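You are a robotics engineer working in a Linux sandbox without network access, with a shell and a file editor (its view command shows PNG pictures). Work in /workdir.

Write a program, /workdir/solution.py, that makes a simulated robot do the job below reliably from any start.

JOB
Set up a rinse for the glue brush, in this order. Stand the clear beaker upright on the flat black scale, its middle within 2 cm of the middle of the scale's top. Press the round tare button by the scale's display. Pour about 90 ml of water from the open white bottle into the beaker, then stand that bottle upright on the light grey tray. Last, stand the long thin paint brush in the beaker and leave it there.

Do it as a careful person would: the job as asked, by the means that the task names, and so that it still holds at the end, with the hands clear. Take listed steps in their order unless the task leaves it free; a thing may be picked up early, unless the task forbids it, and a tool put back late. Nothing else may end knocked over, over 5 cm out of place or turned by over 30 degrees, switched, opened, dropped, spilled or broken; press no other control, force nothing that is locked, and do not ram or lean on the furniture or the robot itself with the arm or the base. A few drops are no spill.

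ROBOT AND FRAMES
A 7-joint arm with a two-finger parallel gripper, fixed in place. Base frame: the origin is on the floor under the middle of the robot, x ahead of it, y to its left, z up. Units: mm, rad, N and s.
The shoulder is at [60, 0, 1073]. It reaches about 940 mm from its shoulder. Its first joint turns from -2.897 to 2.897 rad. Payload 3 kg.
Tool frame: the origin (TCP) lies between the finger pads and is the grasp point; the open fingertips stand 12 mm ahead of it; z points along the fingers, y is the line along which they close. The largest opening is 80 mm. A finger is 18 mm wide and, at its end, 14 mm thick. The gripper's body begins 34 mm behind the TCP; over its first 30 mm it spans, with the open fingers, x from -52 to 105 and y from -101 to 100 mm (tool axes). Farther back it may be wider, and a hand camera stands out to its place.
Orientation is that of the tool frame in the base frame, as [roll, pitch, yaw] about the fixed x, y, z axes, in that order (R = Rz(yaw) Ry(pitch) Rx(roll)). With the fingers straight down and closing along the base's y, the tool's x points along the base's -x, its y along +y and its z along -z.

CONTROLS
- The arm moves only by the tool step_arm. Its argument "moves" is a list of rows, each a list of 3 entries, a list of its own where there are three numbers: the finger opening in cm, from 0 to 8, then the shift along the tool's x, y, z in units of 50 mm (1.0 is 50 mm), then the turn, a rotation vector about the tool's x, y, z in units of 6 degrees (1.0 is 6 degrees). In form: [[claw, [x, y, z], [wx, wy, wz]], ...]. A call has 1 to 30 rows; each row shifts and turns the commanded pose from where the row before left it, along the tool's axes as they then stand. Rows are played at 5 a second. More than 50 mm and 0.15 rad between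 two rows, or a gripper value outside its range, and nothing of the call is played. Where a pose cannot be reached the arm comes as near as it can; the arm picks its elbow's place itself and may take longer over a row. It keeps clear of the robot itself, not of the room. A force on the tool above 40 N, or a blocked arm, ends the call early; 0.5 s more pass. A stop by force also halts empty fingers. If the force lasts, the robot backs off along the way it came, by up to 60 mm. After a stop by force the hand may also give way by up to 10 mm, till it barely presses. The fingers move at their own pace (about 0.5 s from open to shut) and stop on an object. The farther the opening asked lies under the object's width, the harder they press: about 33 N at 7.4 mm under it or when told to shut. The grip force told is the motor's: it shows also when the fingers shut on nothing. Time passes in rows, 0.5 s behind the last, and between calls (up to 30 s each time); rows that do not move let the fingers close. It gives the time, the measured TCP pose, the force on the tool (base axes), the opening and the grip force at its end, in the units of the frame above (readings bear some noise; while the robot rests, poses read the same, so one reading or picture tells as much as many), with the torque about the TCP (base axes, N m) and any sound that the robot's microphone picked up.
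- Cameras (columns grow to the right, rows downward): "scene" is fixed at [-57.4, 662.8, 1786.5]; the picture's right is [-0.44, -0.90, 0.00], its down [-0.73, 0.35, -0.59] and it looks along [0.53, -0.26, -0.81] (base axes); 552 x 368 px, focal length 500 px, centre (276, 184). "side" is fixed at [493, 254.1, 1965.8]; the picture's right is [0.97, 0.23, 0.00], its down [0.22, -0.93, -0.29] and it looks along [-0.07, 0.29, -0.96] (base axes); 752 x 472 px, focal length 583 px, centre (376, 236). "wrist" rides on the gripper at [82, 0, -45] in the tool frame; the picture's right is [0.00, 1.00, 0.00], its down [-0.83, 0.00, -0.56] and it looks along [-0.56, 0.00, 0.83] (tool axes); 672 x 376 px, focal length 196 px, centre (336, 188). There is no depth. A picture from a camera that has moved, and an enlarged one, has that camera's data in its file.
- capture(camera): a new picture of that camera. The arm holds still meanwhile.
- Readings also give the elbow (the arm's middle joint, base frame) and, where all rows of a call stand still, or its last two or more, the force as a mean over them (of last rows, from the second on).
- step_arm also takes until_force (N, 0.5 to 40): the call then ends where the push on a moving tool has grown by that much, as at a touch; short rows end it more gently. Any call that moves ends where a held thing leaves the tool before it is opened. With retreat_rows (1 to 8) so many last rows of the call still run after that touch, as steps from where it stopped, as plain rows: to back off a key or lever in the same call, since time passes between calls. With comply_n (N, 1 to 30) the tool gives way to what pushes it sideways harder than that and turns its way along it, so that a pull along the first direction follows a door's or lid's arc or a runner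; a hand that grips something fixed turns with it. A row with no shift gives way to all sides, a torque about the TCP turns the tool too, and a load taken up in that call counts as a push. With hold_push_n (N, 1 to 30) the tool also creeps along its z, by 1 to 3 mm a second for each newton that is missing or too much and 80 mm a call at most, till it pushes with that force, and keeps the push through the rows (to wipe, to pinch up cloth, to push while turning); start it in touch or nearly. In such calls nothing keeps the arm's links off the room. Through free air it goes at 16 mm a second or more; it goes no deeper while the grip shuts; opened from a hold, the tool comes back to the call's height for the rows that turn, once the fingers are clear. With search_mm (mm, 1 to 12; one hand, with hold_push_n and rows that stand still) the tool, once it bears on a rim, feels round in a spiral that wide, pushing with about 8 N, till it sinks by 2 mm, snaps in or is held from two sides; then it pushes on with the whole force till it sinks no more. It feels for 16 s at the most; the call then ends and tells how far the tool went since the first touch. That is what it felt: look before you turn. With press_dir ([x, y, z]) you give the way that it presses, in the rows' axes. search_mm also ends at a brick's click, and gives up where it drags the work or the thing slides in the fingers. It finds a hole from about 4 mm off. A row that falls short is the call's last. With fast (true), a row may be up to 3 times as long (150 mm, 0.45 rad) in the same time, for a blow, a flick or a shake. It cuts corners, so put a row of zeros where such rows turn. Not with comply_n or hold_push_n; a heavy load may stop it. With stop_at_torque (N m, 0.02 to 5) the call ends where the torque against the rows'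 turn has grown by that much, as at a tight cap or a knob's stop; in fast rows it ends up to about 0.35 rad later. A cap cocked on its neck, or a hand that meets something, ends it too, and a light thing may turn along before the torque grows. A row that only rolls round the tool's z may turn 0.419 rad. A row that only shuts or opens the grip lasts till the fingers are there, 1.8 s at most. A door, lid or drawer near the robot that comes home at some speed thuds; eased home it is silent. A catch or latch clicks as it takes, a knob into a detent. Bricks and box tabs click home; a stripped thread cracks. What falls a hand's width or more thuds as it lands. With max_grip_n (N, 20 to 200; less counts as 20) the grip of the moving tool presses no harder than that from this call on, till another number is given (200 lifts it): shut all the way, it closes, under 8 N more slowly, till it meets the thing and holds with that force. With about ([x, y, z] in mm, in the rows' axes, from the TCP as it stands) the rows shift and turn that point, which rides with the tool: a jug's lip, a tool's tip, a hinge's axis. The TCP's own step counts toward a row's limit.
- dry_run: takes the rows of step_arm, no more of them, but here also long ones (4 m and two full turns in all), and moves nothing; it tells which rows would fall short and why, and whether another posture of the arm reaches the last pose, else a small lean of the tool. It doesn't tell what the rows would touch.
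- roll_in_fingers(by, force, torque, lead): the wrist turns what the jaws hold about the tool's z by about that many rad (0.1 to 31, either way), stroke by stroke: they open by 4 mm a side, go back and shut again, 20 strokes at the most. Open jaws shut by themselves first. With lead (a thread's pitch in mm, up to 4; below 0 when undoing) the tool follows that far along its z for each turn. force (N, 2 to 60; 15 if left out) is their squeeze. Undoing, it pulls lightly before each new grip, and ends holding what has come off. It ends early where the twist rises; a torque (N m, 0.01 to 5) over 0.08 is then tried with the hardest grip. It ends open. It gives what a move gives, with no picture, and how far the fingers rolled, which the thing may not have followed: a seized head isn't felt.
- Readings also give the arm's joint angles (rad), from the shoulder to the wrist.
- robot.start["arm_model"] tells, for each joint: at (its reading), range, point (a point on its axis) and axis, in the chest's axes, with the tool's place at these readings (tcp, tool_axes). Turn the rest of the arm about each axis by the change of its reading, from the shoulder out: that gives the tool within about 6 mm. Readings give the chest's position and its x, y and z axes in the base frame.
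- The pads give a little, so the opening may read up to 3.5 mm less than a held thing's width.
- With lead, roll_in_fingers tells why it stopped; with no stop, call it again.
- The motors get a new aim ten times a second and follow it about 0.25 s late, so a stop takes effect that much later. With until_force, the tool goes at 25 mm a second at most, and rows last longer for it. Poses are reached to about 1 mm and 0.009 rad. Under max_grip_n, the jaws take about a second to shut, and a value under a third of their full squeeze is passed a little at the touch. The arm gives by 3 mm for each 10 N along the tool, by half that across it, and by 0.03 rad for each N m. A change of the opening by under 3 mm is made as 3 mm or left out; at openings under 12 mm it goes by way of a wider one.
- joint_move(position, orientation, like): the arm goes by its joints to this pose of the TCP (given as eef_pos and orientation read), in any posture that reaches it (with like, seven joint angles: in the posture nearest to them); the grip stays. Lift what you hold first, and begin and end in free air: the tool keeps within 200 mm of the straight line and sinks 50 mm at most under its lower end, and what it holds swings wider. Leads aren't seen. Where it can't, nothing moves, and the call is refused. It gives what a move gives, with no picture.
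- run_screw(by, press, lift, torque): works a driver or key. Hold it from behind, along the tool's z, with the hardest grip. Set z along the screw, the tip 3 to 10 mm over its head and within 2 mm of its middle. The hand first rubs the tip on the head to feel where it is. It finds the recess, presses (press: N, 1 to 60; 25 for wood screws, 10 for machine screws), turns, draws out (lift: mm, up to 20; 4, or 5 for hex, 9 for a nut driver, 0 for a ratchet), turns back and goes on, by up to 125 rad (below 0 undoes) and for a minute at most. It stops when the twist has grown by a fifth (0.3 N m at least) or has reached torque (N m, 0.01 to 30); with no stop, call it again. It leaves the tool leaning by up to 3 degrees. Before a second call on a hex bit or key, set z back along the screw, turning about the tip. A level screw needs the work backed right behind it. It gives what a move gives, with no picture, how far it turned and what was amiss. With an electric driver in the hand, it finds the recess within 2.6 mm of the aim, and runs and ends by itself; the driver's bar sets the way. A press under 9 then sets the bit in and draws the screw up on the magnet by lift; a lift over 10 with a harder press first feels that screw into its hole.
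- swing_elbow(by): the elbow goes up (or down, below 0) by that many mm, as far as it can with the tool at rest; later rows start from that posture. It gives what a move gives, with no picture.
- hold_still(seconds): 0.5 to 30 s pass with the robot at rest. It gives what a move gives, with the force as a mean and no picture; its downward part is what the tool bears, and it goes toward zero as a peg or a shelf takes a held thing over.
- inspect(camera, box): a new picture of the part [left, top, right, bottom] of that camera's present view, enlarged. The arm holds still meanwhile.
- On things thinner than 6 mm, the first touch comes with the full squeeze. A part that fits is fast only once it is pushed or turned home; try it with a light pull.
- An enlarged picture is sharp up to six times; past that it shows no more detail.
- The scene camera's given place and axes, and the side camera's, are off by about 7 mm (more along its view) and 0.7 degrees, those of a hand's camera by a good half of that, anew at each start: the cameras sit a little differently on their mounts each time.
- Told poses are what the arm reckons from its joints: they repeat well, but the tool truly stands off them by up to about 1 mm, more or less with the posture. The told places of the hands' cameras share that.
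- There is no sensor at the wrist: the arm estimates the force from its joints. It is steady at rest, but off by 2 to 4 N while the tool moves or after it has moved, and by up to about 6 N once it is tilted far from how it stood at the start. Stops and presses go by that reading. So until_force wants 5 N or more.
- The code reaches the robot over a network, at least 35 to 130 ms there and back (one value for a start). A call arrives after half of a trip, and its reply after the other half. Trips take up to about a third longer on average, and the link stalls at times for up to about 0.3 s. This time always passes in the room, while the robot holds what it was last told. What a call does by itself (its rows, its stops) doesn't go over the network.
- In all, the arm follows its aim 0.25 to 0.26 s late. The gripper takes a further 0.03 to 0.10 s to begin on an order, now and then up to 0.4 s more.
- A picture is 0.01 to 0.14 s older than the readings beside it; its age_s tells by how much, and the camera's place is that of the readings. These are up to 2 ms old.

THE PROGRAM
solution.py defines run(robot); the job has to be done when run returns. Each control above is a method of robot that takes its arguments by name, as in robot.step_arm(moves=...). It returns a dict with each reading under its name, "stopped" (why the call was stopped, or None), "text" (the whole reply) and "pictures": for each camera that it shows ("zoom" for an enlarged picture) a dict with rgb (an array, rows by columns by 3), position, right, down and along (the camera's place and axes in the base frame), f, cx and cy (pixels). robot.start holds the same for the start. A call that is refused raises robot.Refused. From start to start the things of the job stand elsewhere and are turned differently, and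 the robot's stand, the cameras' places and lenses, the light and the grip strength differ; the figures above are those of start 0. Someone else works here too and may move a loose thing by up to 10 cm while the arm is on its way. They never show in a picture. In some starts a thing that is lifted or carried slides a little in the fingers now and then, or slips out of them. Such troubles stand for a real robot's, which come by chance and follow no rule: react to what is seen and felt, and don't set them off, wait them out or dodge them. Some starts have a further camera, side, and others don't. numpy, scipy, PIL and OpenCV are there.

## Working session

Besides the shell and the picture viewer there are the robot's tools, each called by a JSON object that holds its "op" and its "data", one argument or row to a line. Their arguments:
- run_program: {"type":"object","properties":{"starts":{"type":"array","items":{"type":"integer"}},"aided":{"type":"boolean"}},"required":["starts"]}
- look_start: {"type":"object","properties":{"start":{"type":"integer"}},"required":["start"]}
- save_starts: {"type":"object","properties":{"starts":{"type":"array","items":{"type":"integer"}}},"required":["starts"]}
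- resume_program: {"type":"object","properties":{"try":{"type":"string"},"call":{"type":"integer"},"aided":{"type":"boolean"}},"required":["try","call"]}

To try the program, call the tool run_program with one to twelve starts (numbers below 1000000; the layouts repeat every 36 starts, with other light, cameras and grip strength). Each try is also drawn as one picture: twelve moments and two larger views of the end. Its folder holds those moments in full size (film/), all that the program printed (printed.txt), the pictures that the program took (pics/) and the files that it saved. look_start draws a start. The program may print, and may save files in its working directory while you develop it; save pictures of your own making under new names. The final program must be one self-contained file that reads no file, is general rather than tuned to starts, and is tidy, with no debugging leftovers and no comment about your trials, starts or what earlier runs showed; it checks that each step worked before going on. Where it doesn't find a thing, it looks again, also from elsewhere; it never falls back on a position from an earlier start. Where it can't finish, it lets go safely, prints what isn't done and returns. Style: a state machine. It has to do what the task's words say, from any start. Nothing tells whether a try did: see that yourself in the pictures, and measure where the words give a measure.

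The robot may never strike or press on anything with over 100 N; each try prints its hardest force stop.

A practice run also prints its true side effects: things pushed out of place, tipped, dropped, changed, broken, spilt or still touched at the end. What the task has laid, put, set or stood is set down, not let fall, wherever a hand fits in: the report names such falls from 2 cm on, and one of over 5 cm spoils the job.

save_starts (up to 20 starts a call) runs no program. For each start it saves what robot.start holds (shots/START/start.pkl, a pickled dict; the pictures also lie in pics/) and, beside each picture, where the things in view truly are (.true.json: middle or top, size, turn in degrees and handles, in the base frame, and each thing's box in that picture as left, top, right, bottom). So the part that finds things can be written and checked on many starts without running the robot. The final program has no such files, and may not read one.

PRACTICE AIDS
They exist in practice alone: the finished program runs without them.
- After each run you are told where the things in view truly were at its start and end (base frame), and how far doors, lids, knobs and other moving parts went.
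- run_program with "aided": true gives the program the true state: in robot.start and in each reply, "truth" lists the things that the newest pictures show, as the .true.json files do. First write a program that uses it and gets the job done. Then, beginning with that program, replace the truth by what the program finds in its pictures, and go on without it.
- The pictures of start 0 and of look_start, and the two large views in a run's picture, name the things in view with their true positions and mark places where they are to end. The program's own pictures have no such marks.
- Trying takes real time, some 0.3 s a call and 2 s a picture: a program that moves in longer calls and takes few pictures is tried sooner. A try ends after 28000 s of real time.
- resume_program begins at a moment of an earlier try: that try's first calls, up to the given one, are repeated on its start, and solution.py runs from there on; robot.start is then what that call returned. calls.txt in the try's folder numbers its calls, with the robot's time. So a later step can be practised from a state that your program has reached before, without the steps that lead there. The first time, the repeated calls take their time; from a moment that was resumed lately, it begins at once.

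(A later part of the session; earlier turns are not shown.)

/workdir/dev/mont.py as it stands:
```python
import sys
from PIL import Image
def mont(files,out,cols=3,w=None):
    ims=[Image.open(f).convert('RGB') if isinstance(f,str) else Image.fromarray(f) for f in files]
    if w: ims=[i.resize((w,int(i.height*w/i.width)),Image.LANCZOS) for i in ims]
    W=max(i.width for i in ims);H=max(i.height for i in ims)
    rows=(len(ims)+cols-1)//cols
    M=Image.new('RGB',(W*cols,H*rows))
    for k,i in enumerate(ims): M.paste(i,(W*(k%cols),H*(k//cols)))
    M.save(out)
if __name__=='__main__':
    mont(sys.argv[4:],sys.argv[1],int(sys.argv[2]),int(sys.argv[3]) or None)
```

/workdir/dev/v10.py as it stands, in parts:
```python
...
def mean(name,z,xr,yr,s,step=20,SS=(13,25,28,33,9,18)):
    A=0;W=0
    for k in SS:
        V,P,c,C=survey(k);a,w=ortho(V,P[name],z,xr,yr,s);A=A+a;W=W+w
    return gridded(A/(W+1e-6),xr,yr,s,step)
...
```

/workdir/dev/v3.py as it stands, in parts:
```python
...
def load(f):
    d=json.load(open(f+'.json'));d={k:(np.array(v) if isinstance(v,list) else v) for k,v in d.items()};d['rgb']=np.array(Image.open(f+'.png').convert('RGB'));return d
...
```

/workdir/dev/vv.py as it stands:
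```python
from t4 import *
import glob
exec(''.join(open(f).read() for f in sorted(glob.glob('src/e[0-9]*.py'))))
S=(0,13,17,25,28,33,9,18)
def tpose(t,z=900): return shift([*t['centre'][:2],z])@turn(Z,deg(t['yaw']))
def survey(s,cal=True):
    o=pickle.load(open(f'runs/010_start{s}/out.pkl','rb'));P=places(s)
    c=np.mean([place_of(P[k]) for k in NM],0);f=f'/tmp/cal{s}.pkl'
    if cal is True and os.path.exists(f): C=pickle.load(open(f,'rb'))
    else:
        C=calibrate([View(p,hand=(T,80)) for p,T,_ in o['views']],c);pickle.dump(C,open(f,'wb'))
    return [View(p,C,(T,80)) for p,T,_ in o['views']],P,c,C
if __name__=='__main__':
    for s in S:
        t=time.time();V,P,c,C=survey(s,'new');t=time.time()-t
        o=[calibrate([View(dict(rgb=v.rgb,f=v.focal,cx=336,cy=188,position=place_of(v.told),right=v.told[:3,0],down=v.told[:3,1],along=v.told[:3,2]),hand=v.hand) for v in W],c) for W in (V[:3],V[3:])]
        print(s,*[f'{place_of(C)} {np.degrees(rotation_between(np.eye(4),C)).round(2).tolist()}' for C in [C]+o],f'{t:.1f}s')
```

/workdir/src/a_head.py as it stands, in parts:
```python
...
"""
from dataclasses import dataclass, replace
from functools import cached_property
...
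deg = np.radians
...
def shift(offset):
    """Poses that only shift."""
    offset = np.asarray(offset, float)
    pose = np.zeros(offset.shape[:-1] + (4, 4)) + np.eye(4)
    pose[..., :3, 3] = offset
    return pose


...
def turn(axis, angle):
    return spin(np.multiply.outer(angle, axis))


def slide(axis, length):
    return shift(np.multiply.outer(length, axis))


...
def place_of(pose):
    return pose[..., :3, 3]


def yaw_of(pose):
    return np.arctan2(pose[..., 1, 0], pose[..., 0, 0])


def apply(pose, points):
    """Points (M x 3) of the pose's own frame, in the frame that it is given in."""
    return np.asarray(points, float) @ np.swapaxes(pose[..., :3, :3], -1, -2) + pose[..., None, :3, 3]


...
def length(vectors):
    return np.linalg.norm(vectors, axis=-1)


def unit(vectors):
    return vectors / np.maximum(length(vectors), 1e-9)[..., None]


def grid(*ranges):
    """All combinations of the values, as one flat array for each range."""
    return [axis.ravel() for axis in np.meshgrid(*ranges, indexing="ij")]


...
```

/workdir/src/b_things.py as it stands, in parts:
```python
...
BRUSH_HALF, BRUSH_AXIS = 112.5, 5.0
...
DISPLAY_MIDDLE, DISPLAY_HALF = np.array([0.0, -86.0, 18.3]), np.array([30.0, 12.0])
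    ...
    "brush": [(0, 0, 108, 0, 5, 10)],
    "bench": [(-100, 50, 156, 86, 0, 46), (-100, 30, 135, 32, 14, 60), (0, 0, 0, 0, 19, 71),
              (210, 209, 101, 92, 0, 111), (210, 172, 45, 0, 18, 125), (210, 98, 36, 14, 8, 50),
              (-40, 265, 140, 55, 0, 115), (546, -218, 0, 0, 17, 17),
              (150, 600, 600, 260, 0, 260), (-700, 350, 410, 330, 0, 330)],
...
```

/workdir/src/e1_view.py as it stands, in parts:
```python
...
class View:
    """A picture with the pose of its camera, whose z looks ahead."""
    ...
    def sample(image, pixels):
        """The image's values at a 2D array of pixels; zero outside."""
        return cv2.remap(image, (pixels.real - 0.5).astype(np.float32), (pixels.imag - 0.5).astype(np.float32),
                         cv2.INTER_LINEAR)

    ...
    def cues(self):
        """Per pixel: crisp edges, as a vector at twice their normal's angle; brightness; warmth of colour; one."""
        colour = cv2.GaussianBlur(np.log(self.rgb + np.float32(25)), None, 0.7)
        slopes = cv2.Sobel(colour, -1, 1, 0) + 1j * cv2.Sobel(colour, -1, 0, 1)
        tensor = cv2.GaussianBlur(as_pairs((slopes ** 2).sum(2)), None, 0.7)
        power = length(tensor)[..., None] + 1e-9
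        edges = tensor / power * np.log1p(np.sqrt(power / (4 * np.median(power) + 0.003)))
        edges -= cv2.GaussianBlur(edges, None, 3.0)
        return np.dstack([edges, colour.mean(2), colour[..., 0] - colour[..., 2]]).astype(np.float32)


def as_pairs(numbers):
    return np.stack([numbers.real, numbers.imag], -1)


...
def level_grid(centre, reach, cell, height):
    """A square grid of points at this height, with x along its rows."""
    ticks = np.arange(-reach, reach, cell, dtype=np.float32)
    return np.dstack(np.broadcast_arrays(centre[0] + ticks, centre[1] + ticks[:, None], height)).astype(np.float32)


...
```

View /tmp/m.png

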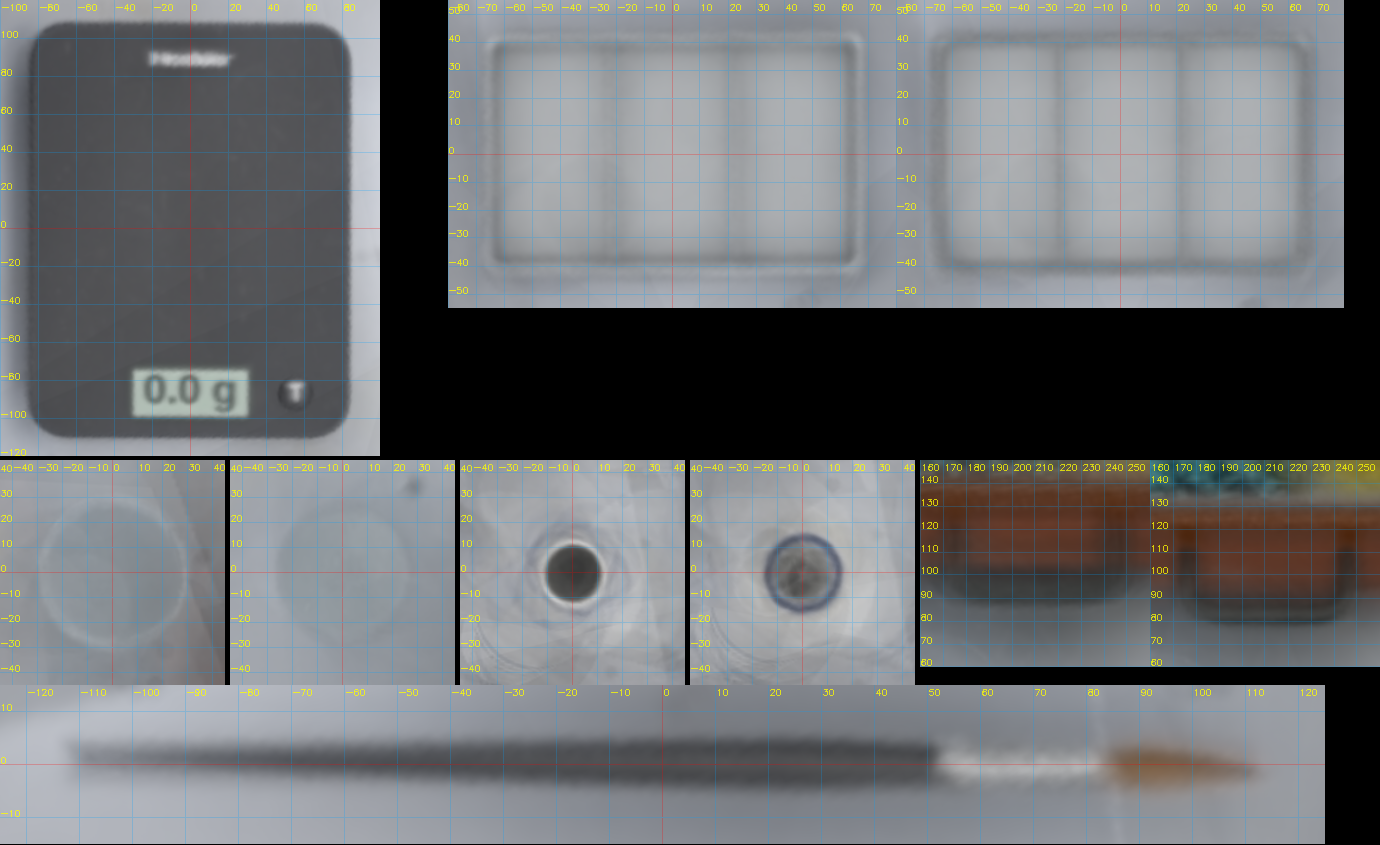

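```bash
cd /workdir; python - <<'E'
s=open('src/b_things.py').read()
s=s.replace('''[(-100, 50, 156, 86, 0, 46), (-100, 30, 135, 32, 14, 60), (0, 0, 0, 0, 19, 71),
              (210, 209, 101, 92, 0, 111), (210, 172, 45, 0, 18, 125), (210, 98, 36, 14, 8, 50),
''','''[(-107, 55, 154, 85, 0, 46), (-109, 60, 120, 0, 18, 63), (-155, 5, 76, 0, 12, 54),
              (0, 0, 0, 0, 19, 71), (212, 206, 96, 86, 0, 111), (212, 172, 45, 0, 18, 128),
              (212, 118, 80, 6, 0, 58), (211, 100, 31, 12, 8, 49),
''')
open('src/b_things.py','w').write(s)
s=open('src/e1_view.py').read()
s=s.replace('''"""Per pixel: crisp edges, as a vector at twice their normal's angle; brightness; warmth of colour; one."""''','''"""Per pixel: crisp edges, as a vector at twice their normal's angle, then brightness and warmth of colour."""''')
s=s.replace('''        edges -= cv2.GaussianBlur(edges, None, 3.0)
        return np.dstack([edges, colour.mean(2), colour[..., 0] - colour[..., 2]]).astype(np.float32)
''','''        tints = np.dstack([colour.mean(2), colour[..., 0] - colour[..., 2]])
        return np.dstack([edges - cv2.GaussianBlur(edges, None, 3.0),
                          tints - cv2.GaussianBlur(tints, None, 20.0)]).astype(np.float32)

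    def read(self, pixels):
        """The edges and the tints at the pixels, both as complex numbers, and whether they are in sight."""
        cues, clear = self.sample(self.cues, pixels).view(np.complex64), self.sample(self.clear, pixels)
        return cues[..., 0] * clear, cues[..., 1] * clear, clear
''')
open('src/e1_view.py','w').write(s)
E
cat > src/e2_match.py <<'E'

# ------------------------------------------------------------ finding things

def loop(x, y, half_x, half_y, rounding, z, spacing):
    """Points round a level rectangle with rounded corners, and the tangents there."""
    angles = np.linspace(0, 2 * np.pi, 240, endpoint=False) + 1e-3
    corners = np.c_[x + half_x * np.sign(np.cos(angles)), y + half_y * np.sign(np.sin(angles))]
    path = (corners + max(rounding, 1e-3) * np.c_[np.cos(angles), np.sin(angles)]) @ [1, 1j]
    path = np.append(path, path[0])
    along = np.append(0, np.cumsum(abs(np.diff(path))))
    marks = np.arange(spacing / 2, along[-1], spacing)
    points, ahead = np.interp(marks, along, path), np.interp(marks + 0.01, along, path)
    return np.c_[as_pairs(points), np.full(len(marks), z), unit(as_pairs(ahead - points)), 0 * marks]


def skin(profile, spacing, axis=np.eye(4)):
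    """Points on a turned body with this (height, radius) profile, and the normals there."""
    heights, radii = np.transpose(profile)
    z, angles = grid(np.arange(heights[0] + spacing / 2, heights[-1], spacing), deg(np.arange(0, 360, 7.5)))
    radius, slope = np.interp(z, heights, radii), np.interp(z + 0.5, heights, radii) - np.interp(z - 0.5, heights, radii)
    outward = np.c_[np.cos(angles), np.sin(angles)]
    return np.c_[apply(axis, np.c_[outward * radius[:, None], z]), unit(np.c_[outward, -slope]) @ axis[:3, :3].T]


@dataclass
class Shape:
    """What a thing looks like."""
    loops: list                 # level edges
    yaws: np.ndarray            # the turns that it can be told apart in
    needed: float               # the score that a match must reach
    skin: np.ndarray = None     # a turned body, whose outline depends on the view
    stripes: tuple = ()         # points and the tint (brightness + warmth * 1j) by which they stand out along y

    def outline(self, eye):
        """Points and tangents of the edges that show from this place in the thing's frame."""
        edges = np.vstack(self.loops)
        if self.skin is None:
            return edges
        sight = unit(self.skin[:, :3] - eye)
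        grazing = abs((sight * self.skin[:, 3:]).sum(1)) < 0.066
        rim = np.c_[self.skin[:, :3], np.cross(self.skin[:, 3:], sight)][grazing]
        return rim if self.stripes else np.vstack([edges, rim])


STRIPE_SIDES = np.array([[0, -8, 0], [0, 8, 0]])
SHAPES = {
    "bench": Shape([loop(-107.5, 55.5, 152.5, 83.5, 0, 45, 14), loop(-164, 114.5, 75, 17.5, 0, 45, 8),
                    loop(10.5, 58.5, 27.5, 27.5, 0, 45, 8), loop(0, 0, 0, 0, 25, 45, 8),
                    loop(212, 206, 95, 85, 0, 110, 10), loop(166.5, 171.5, 27.5, 27.5, 0, 110, 10)],
                   deg(np.arange(0, 360, 2.0)), 0.1),
    "scale": Shape([loop(0, 0, 67, 92, 18, 16, 8), loop(0, -86.5, 30, 12, 0, 18, 3), loop(55, -86, 0, 0, 9, 21, 5)],
                   deg(np.arange(0, 360, 3.0)), 0.1),
    "bottle": Shape([loop(0, 0, 0, 0, 11.5, 148, 2), loop(0, 0, 0, 0, 15.5, 131, 3)], np.zeros(1), 0.1,
                    skin([(0, 29), (96, 29), (106, 26.5), (129, 13)], 4)),
    "tray": Shape([loop(0, 0, 63, 38, 3, 11, 4), loop(0, 0, 22, 36, 0, 6, 6)], deg(np.arange(0, 180, 4.0)), 0.1),
    "brush": Shape([loop(-15, 0, 65, 0, 3.6, BRUSH_AXIS, 6)], deg(np.arange(0, 360, 2.0)), 0.1,
                   skin([(-112, 1.8), (-60, 3), (0, 4.2), (25, 4.5), (52, 3.8), (90, 3.2), (112, 0.6)], 5,
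                        slide(Z, BRUSH_AXIS) @ turn(Y, np.pi / 2)),
                   ((np.linspace([-100, 0, 5], [50, 0, 5], 31), -1), (np.linspace([85, 0, 5], [107, 0, 5], 12), 1j))),
    "beaker": Shape([loop(0, 0, 0, 0, 28.7, 75, 2.5), loop(0, 0, 0, 0, 25.5, 2, 4)], np.zeros(1), 0.1,
                    skin([(3, 26), (73, 28.5)], 3)),
}


def scorer(name, pose, views):
    """A function that tells how well the thing, in poses close to this one, matches the views."""
    shape = SHAPES[name]
    outlines = [shape.outline(place_of(np.linalg.inv(pose) @ view.pose)) for view in views]

    def score(poses):
        sums, counts = np.zeros((2, 1 + len(shape.stripes), len(poses)))
        for view, outline in zip(views, outlines):
            if not len(outline):
                continue
            pixels = view.pixels(apply(poses, outline[:, :3]))
            along = view.pixels(apply(poses, outline[:, :3] + outline[:, 3:])) - pixels
            edges, _, clear = view.read(pixels)
            sums[0] += np.tanh(-(edges * np.exp(-2j * np.angle(along))).real).sum(1) / len(outline)
            counts[0] += clear.mean(1)
            for part, (points, tint) in enumerate(shape.stripes, 1):
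                (_, middle, clear), *sides = [view.read(view.pixels(apply(poses, points + side)))
                                              for side in (0, *STRIPE_SIDES)]
                contrast = np.min([((middle - side[1]) * np.conj(tint)).real for side in sides], 0)
                sums[part] += (0.4 * np.tanh(3 * contrast) * clear).mean(1)
                counts[part] += clear.mean(1)
        return (sums / np.maximum(counts, 0.6 * len(views))).mean(0)

    return score


def fit(name, pose, views, motions, step=2.0):
    """Climbs to the pose that matches best, by the motions (a function of three lengths); also tells its score."""
    offsets = np.transpose(grid(*[np.arange(-2, 3)] * 3))
    for size in (step, step / 2, step / 4, step / 8):
        poses = motions(pose, *(offsets * size).T)
        scores = scorer(name, pose, views)(poses) - 1e-6 * length(offsets)
        pose = poses[scores.argmax()]
    return pose, scores.max()


def on_level(name):
    """The motions of a thing that stays on its support."""
    def motions(pose, x, y, twist):
        return shift(np.c_[x, y, 0 * x]) @ pose @ turn(Z, twist / 100 * (len(SHAPES[name].yaws) > 1))
    return motions


def from_above(views, points):
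    """The mean edges and tints of the views on a level grid, with the edges' angles as seen from above."""
    edge_sum, tint_sum, count = 0, 0, 0
    for view in views:
        pixels = view.pixels(points)
        edges, tints, clear = view.read(pixels)
        by_y, by_x = np.gradient(pixels)
        normal = np.exp(-0.5j * np.angle(edges))
        turned = np.exp(2j * np.arctan2((normal * by_y).real, (normal * by_x).real))
        edge_sum, tint_sum, count = edge_sum + np.tanh(abs(edges)) * turned, tint_sum + tints, count + clear
    count = np.maximum(count, 0.6 * len(views))
    return [fft.fft2((total / count).astype(np.complex64)) for total in (edge_sum, tint_sum)]


def candidates(name, views, centre, reach, allowed):
    """The likeliest poses of the thing within reach of the centre, and at its height."""
    shape = SHAPES[name]
    cell = 3.0 if name in ("bench", "scale") else 2.0
    marks = [(edge[:, :3], 0, -(edge[:, 3] + 1j * edge[:, 4]) ** 2) for edge in shape.loops]
    for points, tint in shape.stripes:
        marks += [(points + side, 1, share * tint * 20 / len(points)) for side, share in zip((0, *STRIPE_SIDES), (2, -1, -1))]
    size = fft.next_fast_len(int(2 * (reach + max(length(mark[0][:, :2]).max() for mark in marks)) / cell))
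    maps = {z: from_above(views, level_grid(centre, size * cell / 2, cell, centre[2] + z))
            for z in {mark[0][0, 2] for mark in marks}}
    best, best_yaw = np.full((size, size), -np.inf), np.zeros((size, size))
    for yaw in shape.yaws:
        stamps = defaultdict(lambda: np.zeros((size, size), np.complex64))
        for points, cue, weights in marks:
            columns, rows = np.round(apply(turn(Z, yaw), points)[:, :2] / cell).astype(int).T
            np.add.at(stamps[points[0, 2], cue], (rows, columns), weights * np.exp(2j * yaw * (cue == 0)))
        scores = fft.ifft2(sum(maps[z][cue] * fft.fft2(stamp).conj() for (z, cue), stamp in stamps.items())).real
        best_yaw[scores > best] = yaw
        best = np.maximum(best, scores)
    places = level_grid(centre, size * cell / 2, cell, centre[2])
    peaks = (best == cv2.dilate(best, np.ones((9, 9)))) & (abs(places - centre).max(2) <= reach)
    poses = (shift(places[peaks]) @ turn(Z, best_yaw[peaks]))[np.argsort(-best[peaks])[:200]]
    return poses[allowed(poses)][:10]


def search(name, views, centre, reach, allowed):
    """The thing's best pose near the centre, and its score."""
    fits = [fit(name, pose, views, on_level(name)) for pose in candidates(name, views, centre, reach, allowed)]
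    return max(fits, key=lambda found: found[1], default=(None, 0.0))
E
sed -i 's/^from dataclasses import/from collections import defaultdict\nfrom dataclasses import/' src/a_head.py
cat > dev/v12.py <<'E'
from vv import *
def err(p,q,name):
    d=np.degrees(yaw_of(np.linalg.inv(q)@p));d=0 if name in('beaker','bottle') else (d+90)%180-90 if name=='tray' else d
    return f"{(place_of(p)-place_of(q))[:2]} {d:.1f}"
if __name__=='__main__':
  for s in map(int,sys.argv[1:]):
    V,P,c,C=survey(s);print(s)
    for name in SHAPES:
        t=time.time();F=[fit(name,p,V,on_level(name)) for p in candidates(name,V,c,480,lambda p:np.ones(len(p),bool))]
        o=sorted(range(len(F)),key=lambda i:-F[i][1]);tp,ts=fit(name,P[name],V,on_level(name))
        far=[F[i] for i in o if length(place_of(F[i][0])-place_of(tp))>10]
        print(f'  {name:7s} rank{o[0]} {F[o[0]][1]:.3f} err {err(F[o[0]][0],P[name],name)} | true {ts:.3f} | next {far[0][1]:.3f} at',apply(np.linalg.inv(P['bench']),[place_of(far[0][0])])[0,:2].round(),f'{time.time()-t:.1f}s',flush=True)
E
(python dev/v12.py 0 13 17 25 > /tmp/a.txt &  python dev/v12.py 28 33 9 18 > /tmp/b.txt; wait); cat /tmp/a.txt /tmp/b.txt
```

```text
0
  bench   rank0 0.533 err [0.  1.4] 0.1 | true 0.533 | next 0.214 at [-61.   1.] 7.1s
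  scale   rank0 0.782 err [0.8 0.1] -0.3 | true 0.783 | next 0.369 at [454.  44.] 3.6s
  bottle  rank0 0.586 err [0.2 0.1] 0.0 | true 0.583 | next 0.193 at [ 86. 119.] 2.1s
  tray    rank0 0.493 err [ 1.2 -1.8] 0.1 | true 0.493 | next 0.345 at [ 92. -83.] 2.8s
  brush   rank0 0.377 err [ 0.8 -0.4] 0.6 | true 0.377 | next 0.212 at [ 276. -236.] 5.9s
  beaker  rank0 0.368 err [ 0.2 -0.1] 0.0 | true 0.368 | next 0.208 at [38. 36.] 2.1s
13
  bench   rank0 0.599 err [0.1 1.5] 0.1 | true 0.599 | next 0.264 at [-63.   1.] 7.3s
  scale   rank0 0.736 err [ 1.8 -1. ] -0.4 | true 0.736 | next 0.298 at [516.  -4.] 3.7s
  bottle  rank0 0.512 err [ 0.1 -1.2] 0.0 | true 0.505 | next 0.150 at [ 85. 274.] 2.1s
  tray    rank0 0.343 err [-0.4 -3.2] -0.7 | true 0.343 | next 0.258 at [510.  36.] 2.9s
  brush   rank0 0.370 err [-0.4 -1.2] -1.3 | true 0.370 | next 0.212 at [-148. -155.] 5.9s
  beaker  rank0 0.464 err [1.8 1. ] 0.0 | true 0.465 | next 0.260 at [ 128. -134.] 2.1s
17
  bench   rank0 0.539 err [0.4 0.1] -0.1 | true 0.539 | next 0.239 at [-60.  -0.] 7.1s
  scale   rank0 0.777 err [ 0.3 -1.1] -0.3 | true 0.777 | next 0.374 at [446.  78.] 3.6s
  bottle  rank0 0.539 err [ 0.3 -0.4] 0.0 | true 0.530 | next 0.129 at [354. 234.] 2.1s
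  tray    rank0 0.451 err [ 0.9 -0.7] -0.0 | true 0.443 | next 0.280 at [ 56. -77.] 2.9s
  brush   rank0 0.330 err [2.9 0.3] -1.1 | true 0.330 | next 0.167 at [-136.  -85.] 6.0s
  beaker  rank0 0.474 err [0.8 0.3] 0.0 | true 0.478 | next 0.353 at [ 442. -147.] 2.3s
25
  bench   rank0 0.599 err [-0.5 -0.6] 0.1 | true 0.599 | next 0.250 at [21. -0.] 7.3s
  scale   rank0 0.795 err [ 0.  -1.6] -0.7 | true 0.795 | next 0.362 at [578. -78.] 3.3s
  bottle  rank0 0.524 err [-0.2 -1.3] 0.0 | true 0.516 | next 0.145 at [150. 118.] 2.0s
  tray    rank0 0.310 err [-0.5 -2. ] 1.1 | true 0.310 | next 0.253 at [571. 137.] 2.9s
  brush   rank0 0.303 err [-0.2 -1.3] -0.9 | true 0.303 | next 0.183 at [  -8. -277.] 4.8s
  beaker  rank0 0.431 err [ 0.2 -1.3] 0.0 | true 0.431 | next 0.205 at [-90. 307.] 1.9s
28
  bench   rank0 0.559 err [-0.8  2.1] -0.0 | true 0.559 | next 0.208 at [33.  1.] 7.2s
  scale   rank0 0.682 err [-0.   1.1] 0.1 | true 0.682 | next 0.322 at [413.  74.] 3.6s
  bottle  rank0 0.319 err [-0.8  0.9] 0.0 | true 0.299 | next 0.134 at [-13. 196.] 2.0s
  tray    rank0 0.428 err [-1.1  0.9] 0.3 | true 0.428 | next 0.282 at [ 128. -279.] 2.8s
  brush   rank0 0.307 err [-0.6  0.1] 1.0 | true 0.307 | next 0.219 at [ -62. -186.] 5.9s
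  beaker  rank0 0.319 err [-0.3 -0.2] 0.0 | true 0.310 | next 0.224 at [-89. 238.] 2.1s
33
  bench   rank0 0.518 err [0.1 0.2] -0.0 | true 0.518 | next 0.222 at [-60.  -1.] 6.8s
  scale   rank0 0.710 err [ 0.6 -0.3] 0.4 | true 0.710 | next 0.298 at [ 400. -207.] 3.8s
  bottle  rank0 0.436 err [-0.1 -0.3] 0.0 | true 0.433 | next 0.107 at [ 90. 300.] 2.1s
  tray    rank0 0.356 err [ 1.6 -2.8] -0.9 | true 0.352 | next 0.220 at [ 97. -83.] 2.8s
  brush   rank0 0.321 err [1.1 0.5] 0.3 | true 0.321 | next 0.170 at [ 201. -265.] 5.7s
  beaker  rank0 0.432 err [1.6 1. ] 0.0 | true 0.431 | next 0.206 at [-85. 228.] 2.0s
9
  bench   rank0 0.506 err [-0.8 -0.5] 0.0 | true 0.506 | next 0.206 at [-60.  -1.] 6.9s
  scale   rank0 0.742 err [-1.5  0. ] -0.3 | true 0.742 | next 0.346 at [476. 131.] 3.7s
  bottle  rank0 0.548 err [-1.2  0.1] 0.0 | true 0.541 | next 0.107 at [283. 271.] 2.1s
  tray    rank0 0.393 err [-1.2 -1.7] 0.0 | true 0.398 | next 0.247 at [461. 171.] 2.8s
  brush   rank4 0.204 err [ 2.5 -1.2] -1.0 | true 0.206 | next 0.162 at [ -81. -176.] 6.3s
  beaker  rank0 0.410 err [-0.8  0. ] 0.0 | true 0.411 | next 0.150 at [150. 140.] 2.7s
18
  bench   rank0 0.589 err [0.7 0.9] -0.1 | true 0.589 | next 0.237 at [-61.   1.] 6.4s
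  scale   rank0 0.749 err [ 1.  -1.1] -0.3 | true 0.749 | next 0.345 at [ 487. -116.] 2.9s
  bottle  rank0 0.295 err [-0.2 -0.6] 0.0 | true 0.299 | next 0.130 at [-66.  25.] 2.0s
  tray    rank0 0.467 err [ 1.8 -0.6] 0.3 | true 0.462 | next 0.289 at [ 173. -208.] 2.5s
  brush   rank0 0.340 err [ 2.3 -0.2] -1.6 | true 0.340 | next 0.220 at [-128. -134.] 5.4s
  beaker  rank0 0.482 err [ 1.  -0.9] 0.0 | true 0.481 | next 0.160 at [315. 394.] 1.7s
```

```bash
cd /workdir; cat > dev/v13.py <<'E'
from vv import *
D=[survey(s) for s in S]
L=pickle.load(open('runs/008_start5/out.pkl','rb'))
def scan(name,mk,A,B):
    base=SHAPES[name];PP=[fit(name,P[name],V,on_level(name))[0] if name!='tray' else P[name] for V,P,c,C in D]
    print(name,'     ',np.array(B))
    for a in A:
        r=[]
        for b in B:
            SHAPES['x']=Shape([mk(a,b)],base.yaws,0)
            r.append(np.mean([scorer('x',p,V)(p[None])[0] for (V,P,c,C),p in zip(D,PP)]))
        print(f'{a:6.1f}',(np.array(r)*100).round().astype(int))
scan('tray',lambda z,d:loop(0,0,64.5+d,39.5+d,3,z,4),[0,2,4,7,9,11,13],[-7,-6,-5,-4,-3,-2,-1,0,1,2])
scan('tray',lambda z,d:loop(0,0,22.5+d,36,0,z,3)[abs(loop(0,0,22.5+d,36,0,z,3)[:,4])>.9],[2,4,6,7,9],[-3,-2,-1,0,1,2,3])
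scan('beaker',lambda z,r:loop(0,0,0,0,r,z,3),[0,2,4,6,73,75,77],[23,24,25,26,27,28,29,30,31])
scan('scale',lambda z,d:loop(0,0,67+d,92+d,18,z,8),[2,8,12,14,16,18],[-3,-2,-1,0,1,2])
E
python dev/v13.py; python - <<'E'
import sys,pickle;sys.path.insert(0,'dev')
from mont import mont
mont([v[0]['rgb'] for v in pickle.load(open(f'/workdir/runs/010_start9/out.pkl','rb'))['views']],'/tmp/m.png',2)
E
```

```text
tray       [-7 -6 -5 -4 -3 -2 -1  0  1  2]
   0.0 [10 19 27 33 38 41 43 42 39 34]
   2.0 [15 24 31 37 40 42 43 42 40 36]
   4.0 [19 27 33 37 40 41 42 43 42 37]
   7.0 [19 25 29 32 37 41 45 46 44 39]
   9.0 [16 19 23 28 36 42 46 48 45 38]
  11.0 [12 15 19 25 34 41 46 46 42 34]
  13.0 [10 12 17 23 31 37 41 40 35 28]
tray       [-3 -2 -1  0  1  2  3]
   2.0 [27 26 24 23 24 25 24]
   4.0 [29 26 23 23 24 26 24]
   6.0 [26 25 23 23 23 23 21]
   7.0 [24 24 23 23 22 21 18]
   9.0 [20 20 20 19 18 16 14]
beaker       [23 24 25 26 27 28 29 30 31]
   0.0 [22 29 33 35 34 30 23 15  7]
   2.0 [23 30 34 35 34 30 23 15  7]
   4.0 [22 28 31 32 30 26 21 15  9]
   6.0 [18 23 25 26 25 22 19 15 11]
  73.0 [-4  4 14 24 32 38 40 39 36]
  75.0 [-5  6 18 29 37 42 43 41 36]
  77.0 [-1  9 19 29 36 40 41 38 31]
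scale       [-3 -2 -1  0  1  2]
   2.0 [ 9 13 17 18 18 18]
   8.0 [11 19 27 35 40 42]
  12.0 [32 45 53 58 58 55]
  14.0 [46 58 64 65 63 56]
  16.0 [55 65 69 69 64 54]
  18.0 [57 65 68 66 59 46]
```

View /tmp/m.png

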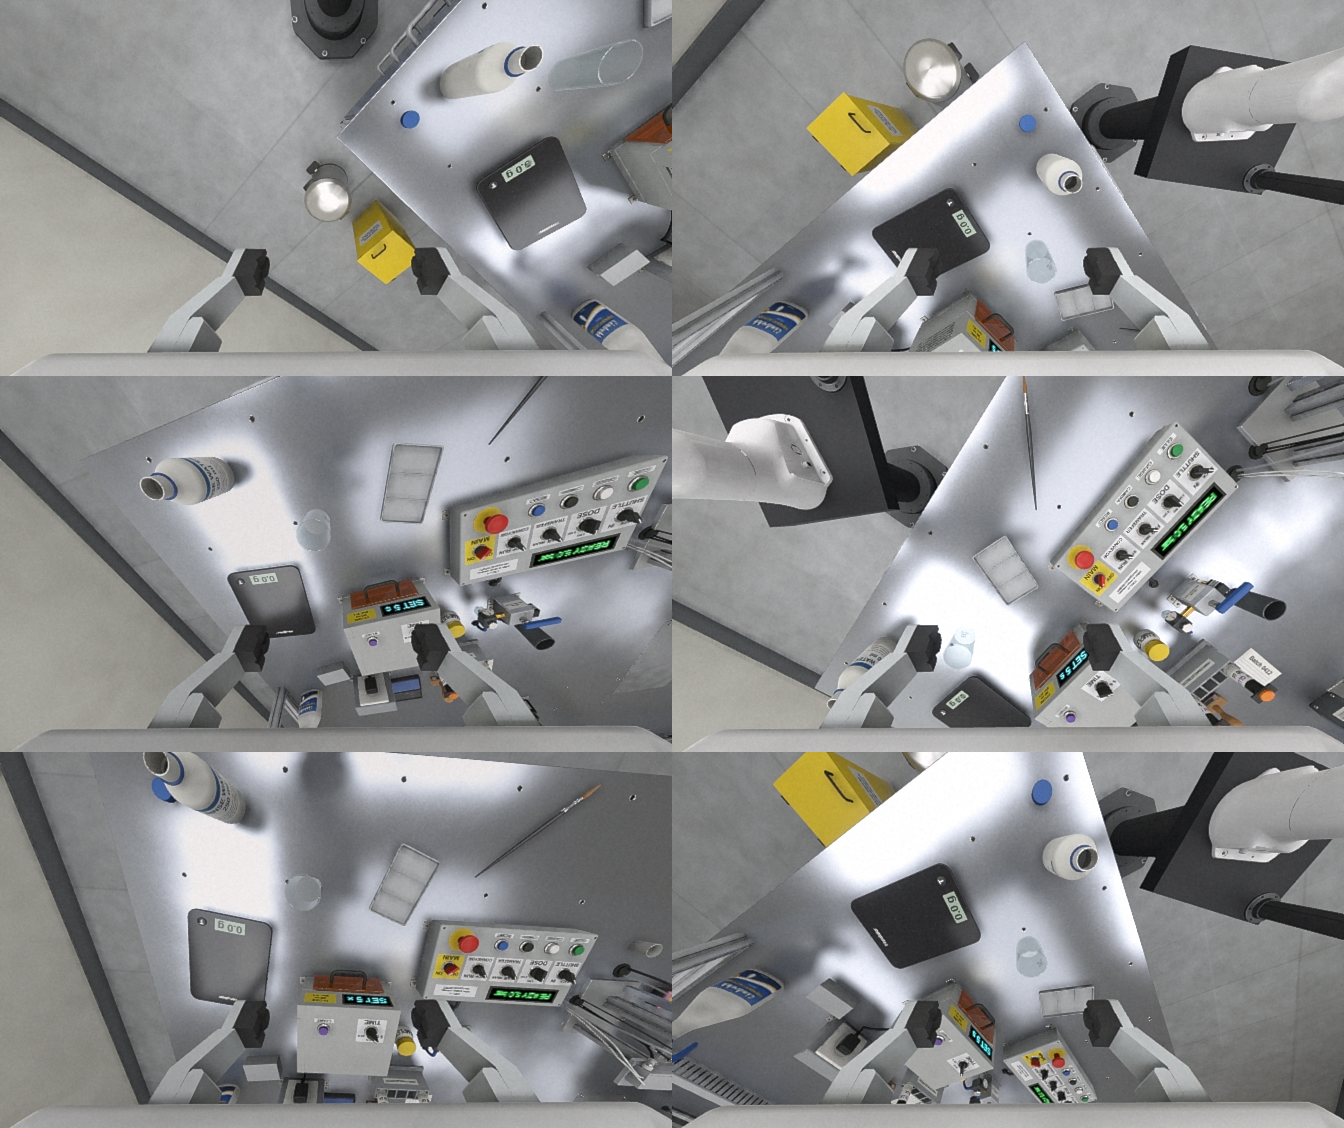

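```bash
cd /workdir; cat > dev/o1.py <<'E'
from vv import *
L=pickle.load(open('runs/009_start5/out.pkl','rb'));Sc=shift([596,364,900])@turn(Z,deg(-59))
txt="6.6 11.9 15.1 16.9 17.3 21.2 24.2 25.7 26.7 30.7 33.4 35.1 35.8 39.1 42.5 44.4 45.8 50.0 52.6 53.8 54.4 58.4 61.4 62.6 63.2 65.6 67.3 68.3 68.8 72.3 74.2 75.6 76.8 81.3 84.1 85.5 86.1 90.1 93.1 95.2 95.9 98.8 101.6 103.2 103.9 106.8 109.0 110.2 111.2 113.9 116.1 117.6 118.5 120.6 122.1 123.1 123.5".split()
Z_=[l[1] for l in L if l[0][0]!='w']
L8=pickle.load(open('runs/008_start5/out.pkl','rb'));Z_+=[l[1] for l in L8 if l[0] in('d80+','d84+')];txt+=['0.0','6.4']
def rect(pic,F,s=6,w=(36,16)):
    a,b=np.meshgrid(np.arange(-w[0],w[0],1/s)+.5/s,-np.arange(-w[1],w[1],1/s)-.5/s);v=View(pic)
    return v.sample(v.rgb,v.pixels(apply(F,np.stack([a,b,0*a],-1))))
F=Sc@shift(DISPLAY_MIDDLE)
im=rect(Z_[5],F,6,(50,30))[...,1];m=(im>100).astype(np.uint8);c=max(cv2.findContours(m,0,1)[0],key=len);(x,y),(w,h),a=cv2.minAreaRect(c)
if w<h: w,h,a=h,w,a-90
print(w/6,h/6,a);F=F@shift([(x+.5)/6-50,30-(y+.5)/6,0])@turn(Z,-deg(a))
R=[rect(p,F)[...,1].astype(np.float32) for p in Z_];pickle.dump((R,txt),open('/tmp/glyph.pkl','wb'))
for r,t in zip(R,txt):
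    if t in('6.6','0.0','6.4','11.9','50.0','68.8','44.4','101.6','103.9','110.2','111.2','106.8'):
        ink=(r[28:-28,42:-42]<85).astype(np.uint8);n,l,st,c=cv2.connectedComponentsWithStats(ink);st=st[1:][np.argsort(st[1:,0])]
        print(t,[(round((s[0]+s[2]/2+42)/6-36,1),round(16-(s[1]+s[3]/2+28)/6,1),round(s[2]/6,1),round(s[3]/6,1)) for s in st.tolist()])
cv2.imwrite('/tmp/m.png',np.hstack([np.vstack([R[i] for i in k]) for k in((0,1,17),(42,48,57))]))
E
python dev/o1.py
```

```text
59.73951212565104 24.084889729817707 -1.2453689575195312
6.6 [(-18.7, 2.2, 10.3, 15.2), (-9.7, -3.6, 3.0, 3.2), (-0.6, 2.2, 10.5, 15.3), (17.6, -1.7, 10.8, 16.3)]
11.9 [(-20.4, 1.9, 8.5, 12.5), (-10.4, 1.9, 8.5, 12.5), (-3.2, -3.0, 2.7, 2.7), (4.3, 2.0, 8.7, 13.0), (19.8, -1.3, 9.2, 13.7)]
44.4 [(-15.8, 2.1, 19.8, 12.5), (-3.2, -2.8, 2.7, 2.7), (4.4, 2.1, 9.8, 12.5), (19.8, -1.3, 9.2, 13.7)]
50.0 [(-20.8, 1.9, 8.8, 12.8), (-10.8, 2.0, 8.7, 13.0), (-3.2, -3.0, 2.7, 2.7), (4.3, 2.0, 8.7, 13.0), (19.8, -1.3, 9.2, 13.7)]
68.8 [(-20.8, 2.0, 8.7, 13.0), (-10.7, 2.0, 9.0, 13.0), (-3.2, -3.0, 2.7, 2.7), (4.4, 2.0, 8.8, 13.0), (19.8, -1.3, 9.2, 13.7)]
101.6 [(-21.3, 1.6, 7.0, 10.5), (-13.2, 1.6, 7.2, 10.8), (-4.6, 1.6, 7.2, 10.5), (1.6, -2.5, 2.2, 2.3), (7.8, 1.6, 7.3, 10.8), (20.7, -1.2, 7.7, 11.3)]
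103.9 [(-21.3, 1.6, 7.0, 10.5), (-13.2, 1.6, 7.2, 10.8), (-4.9, 1.6, 7.5, 10.8), (1.6, -2.5, 2.2, 2.3), (7.8, 1.6, 7.3, 10.8), (20.7, -1.2, 7.7, 11.3)]
106.8 [(-21.3, 1.6, 7.0, 10.5), (-13.2, 1.6, 7.2, 10.8), (-4.8, 1.6, 7.3, 10.8), (1.6, -2.5, 2.2, 2.3), (7.9, 1.6, 7.5, 10.8), (20.7, -1.2, 7.7, 11.3)]
110.2 [(-21.3, 1.6, 7.0, 10.5), (-13.0, 1.6, 7.0, 10.5), (-4.8, 1.6, 7.3, 10.8), (1.6, -2.5, 2.2, 2.3), (7.8, 1.7, 7.3, 10.7), (20.7, -1.2, 7.7, 11.3)]
111.2 [(-21.4, 1.6, 7.2, 10.5), (-13.0, 1.6, 7.0, 10.5), (-4.6, 1.6, 7.2, 10.5), (1.6, -2.5, 2.2, 2.3), (7.8, 1.7, 7.3, 10.7), (20.7, -1.2, 7.7, 11.3)]
0.0 [(-18.7, 2.2, 10.3, 15.3), (-9.7, -3.6, 3.0, 3.2), (-0.7, 2.2, 10.3, 15.2), (17.6, -1.7, 10.8, 16.3)]
6.4 [(-18.6, 2.2, 10.5, 15.3), (-9.7, -3.6, 3.0, 3.2), (-0.6, 2.2, 11.5, 14.8), (17.6, -1.7, 10.8, 16.3)][ WARN:0@1.024] global loadsave.cpp:1063 imwrite_ Unsupported depth image for selected encoder is fallbacked to CV_8U.
```

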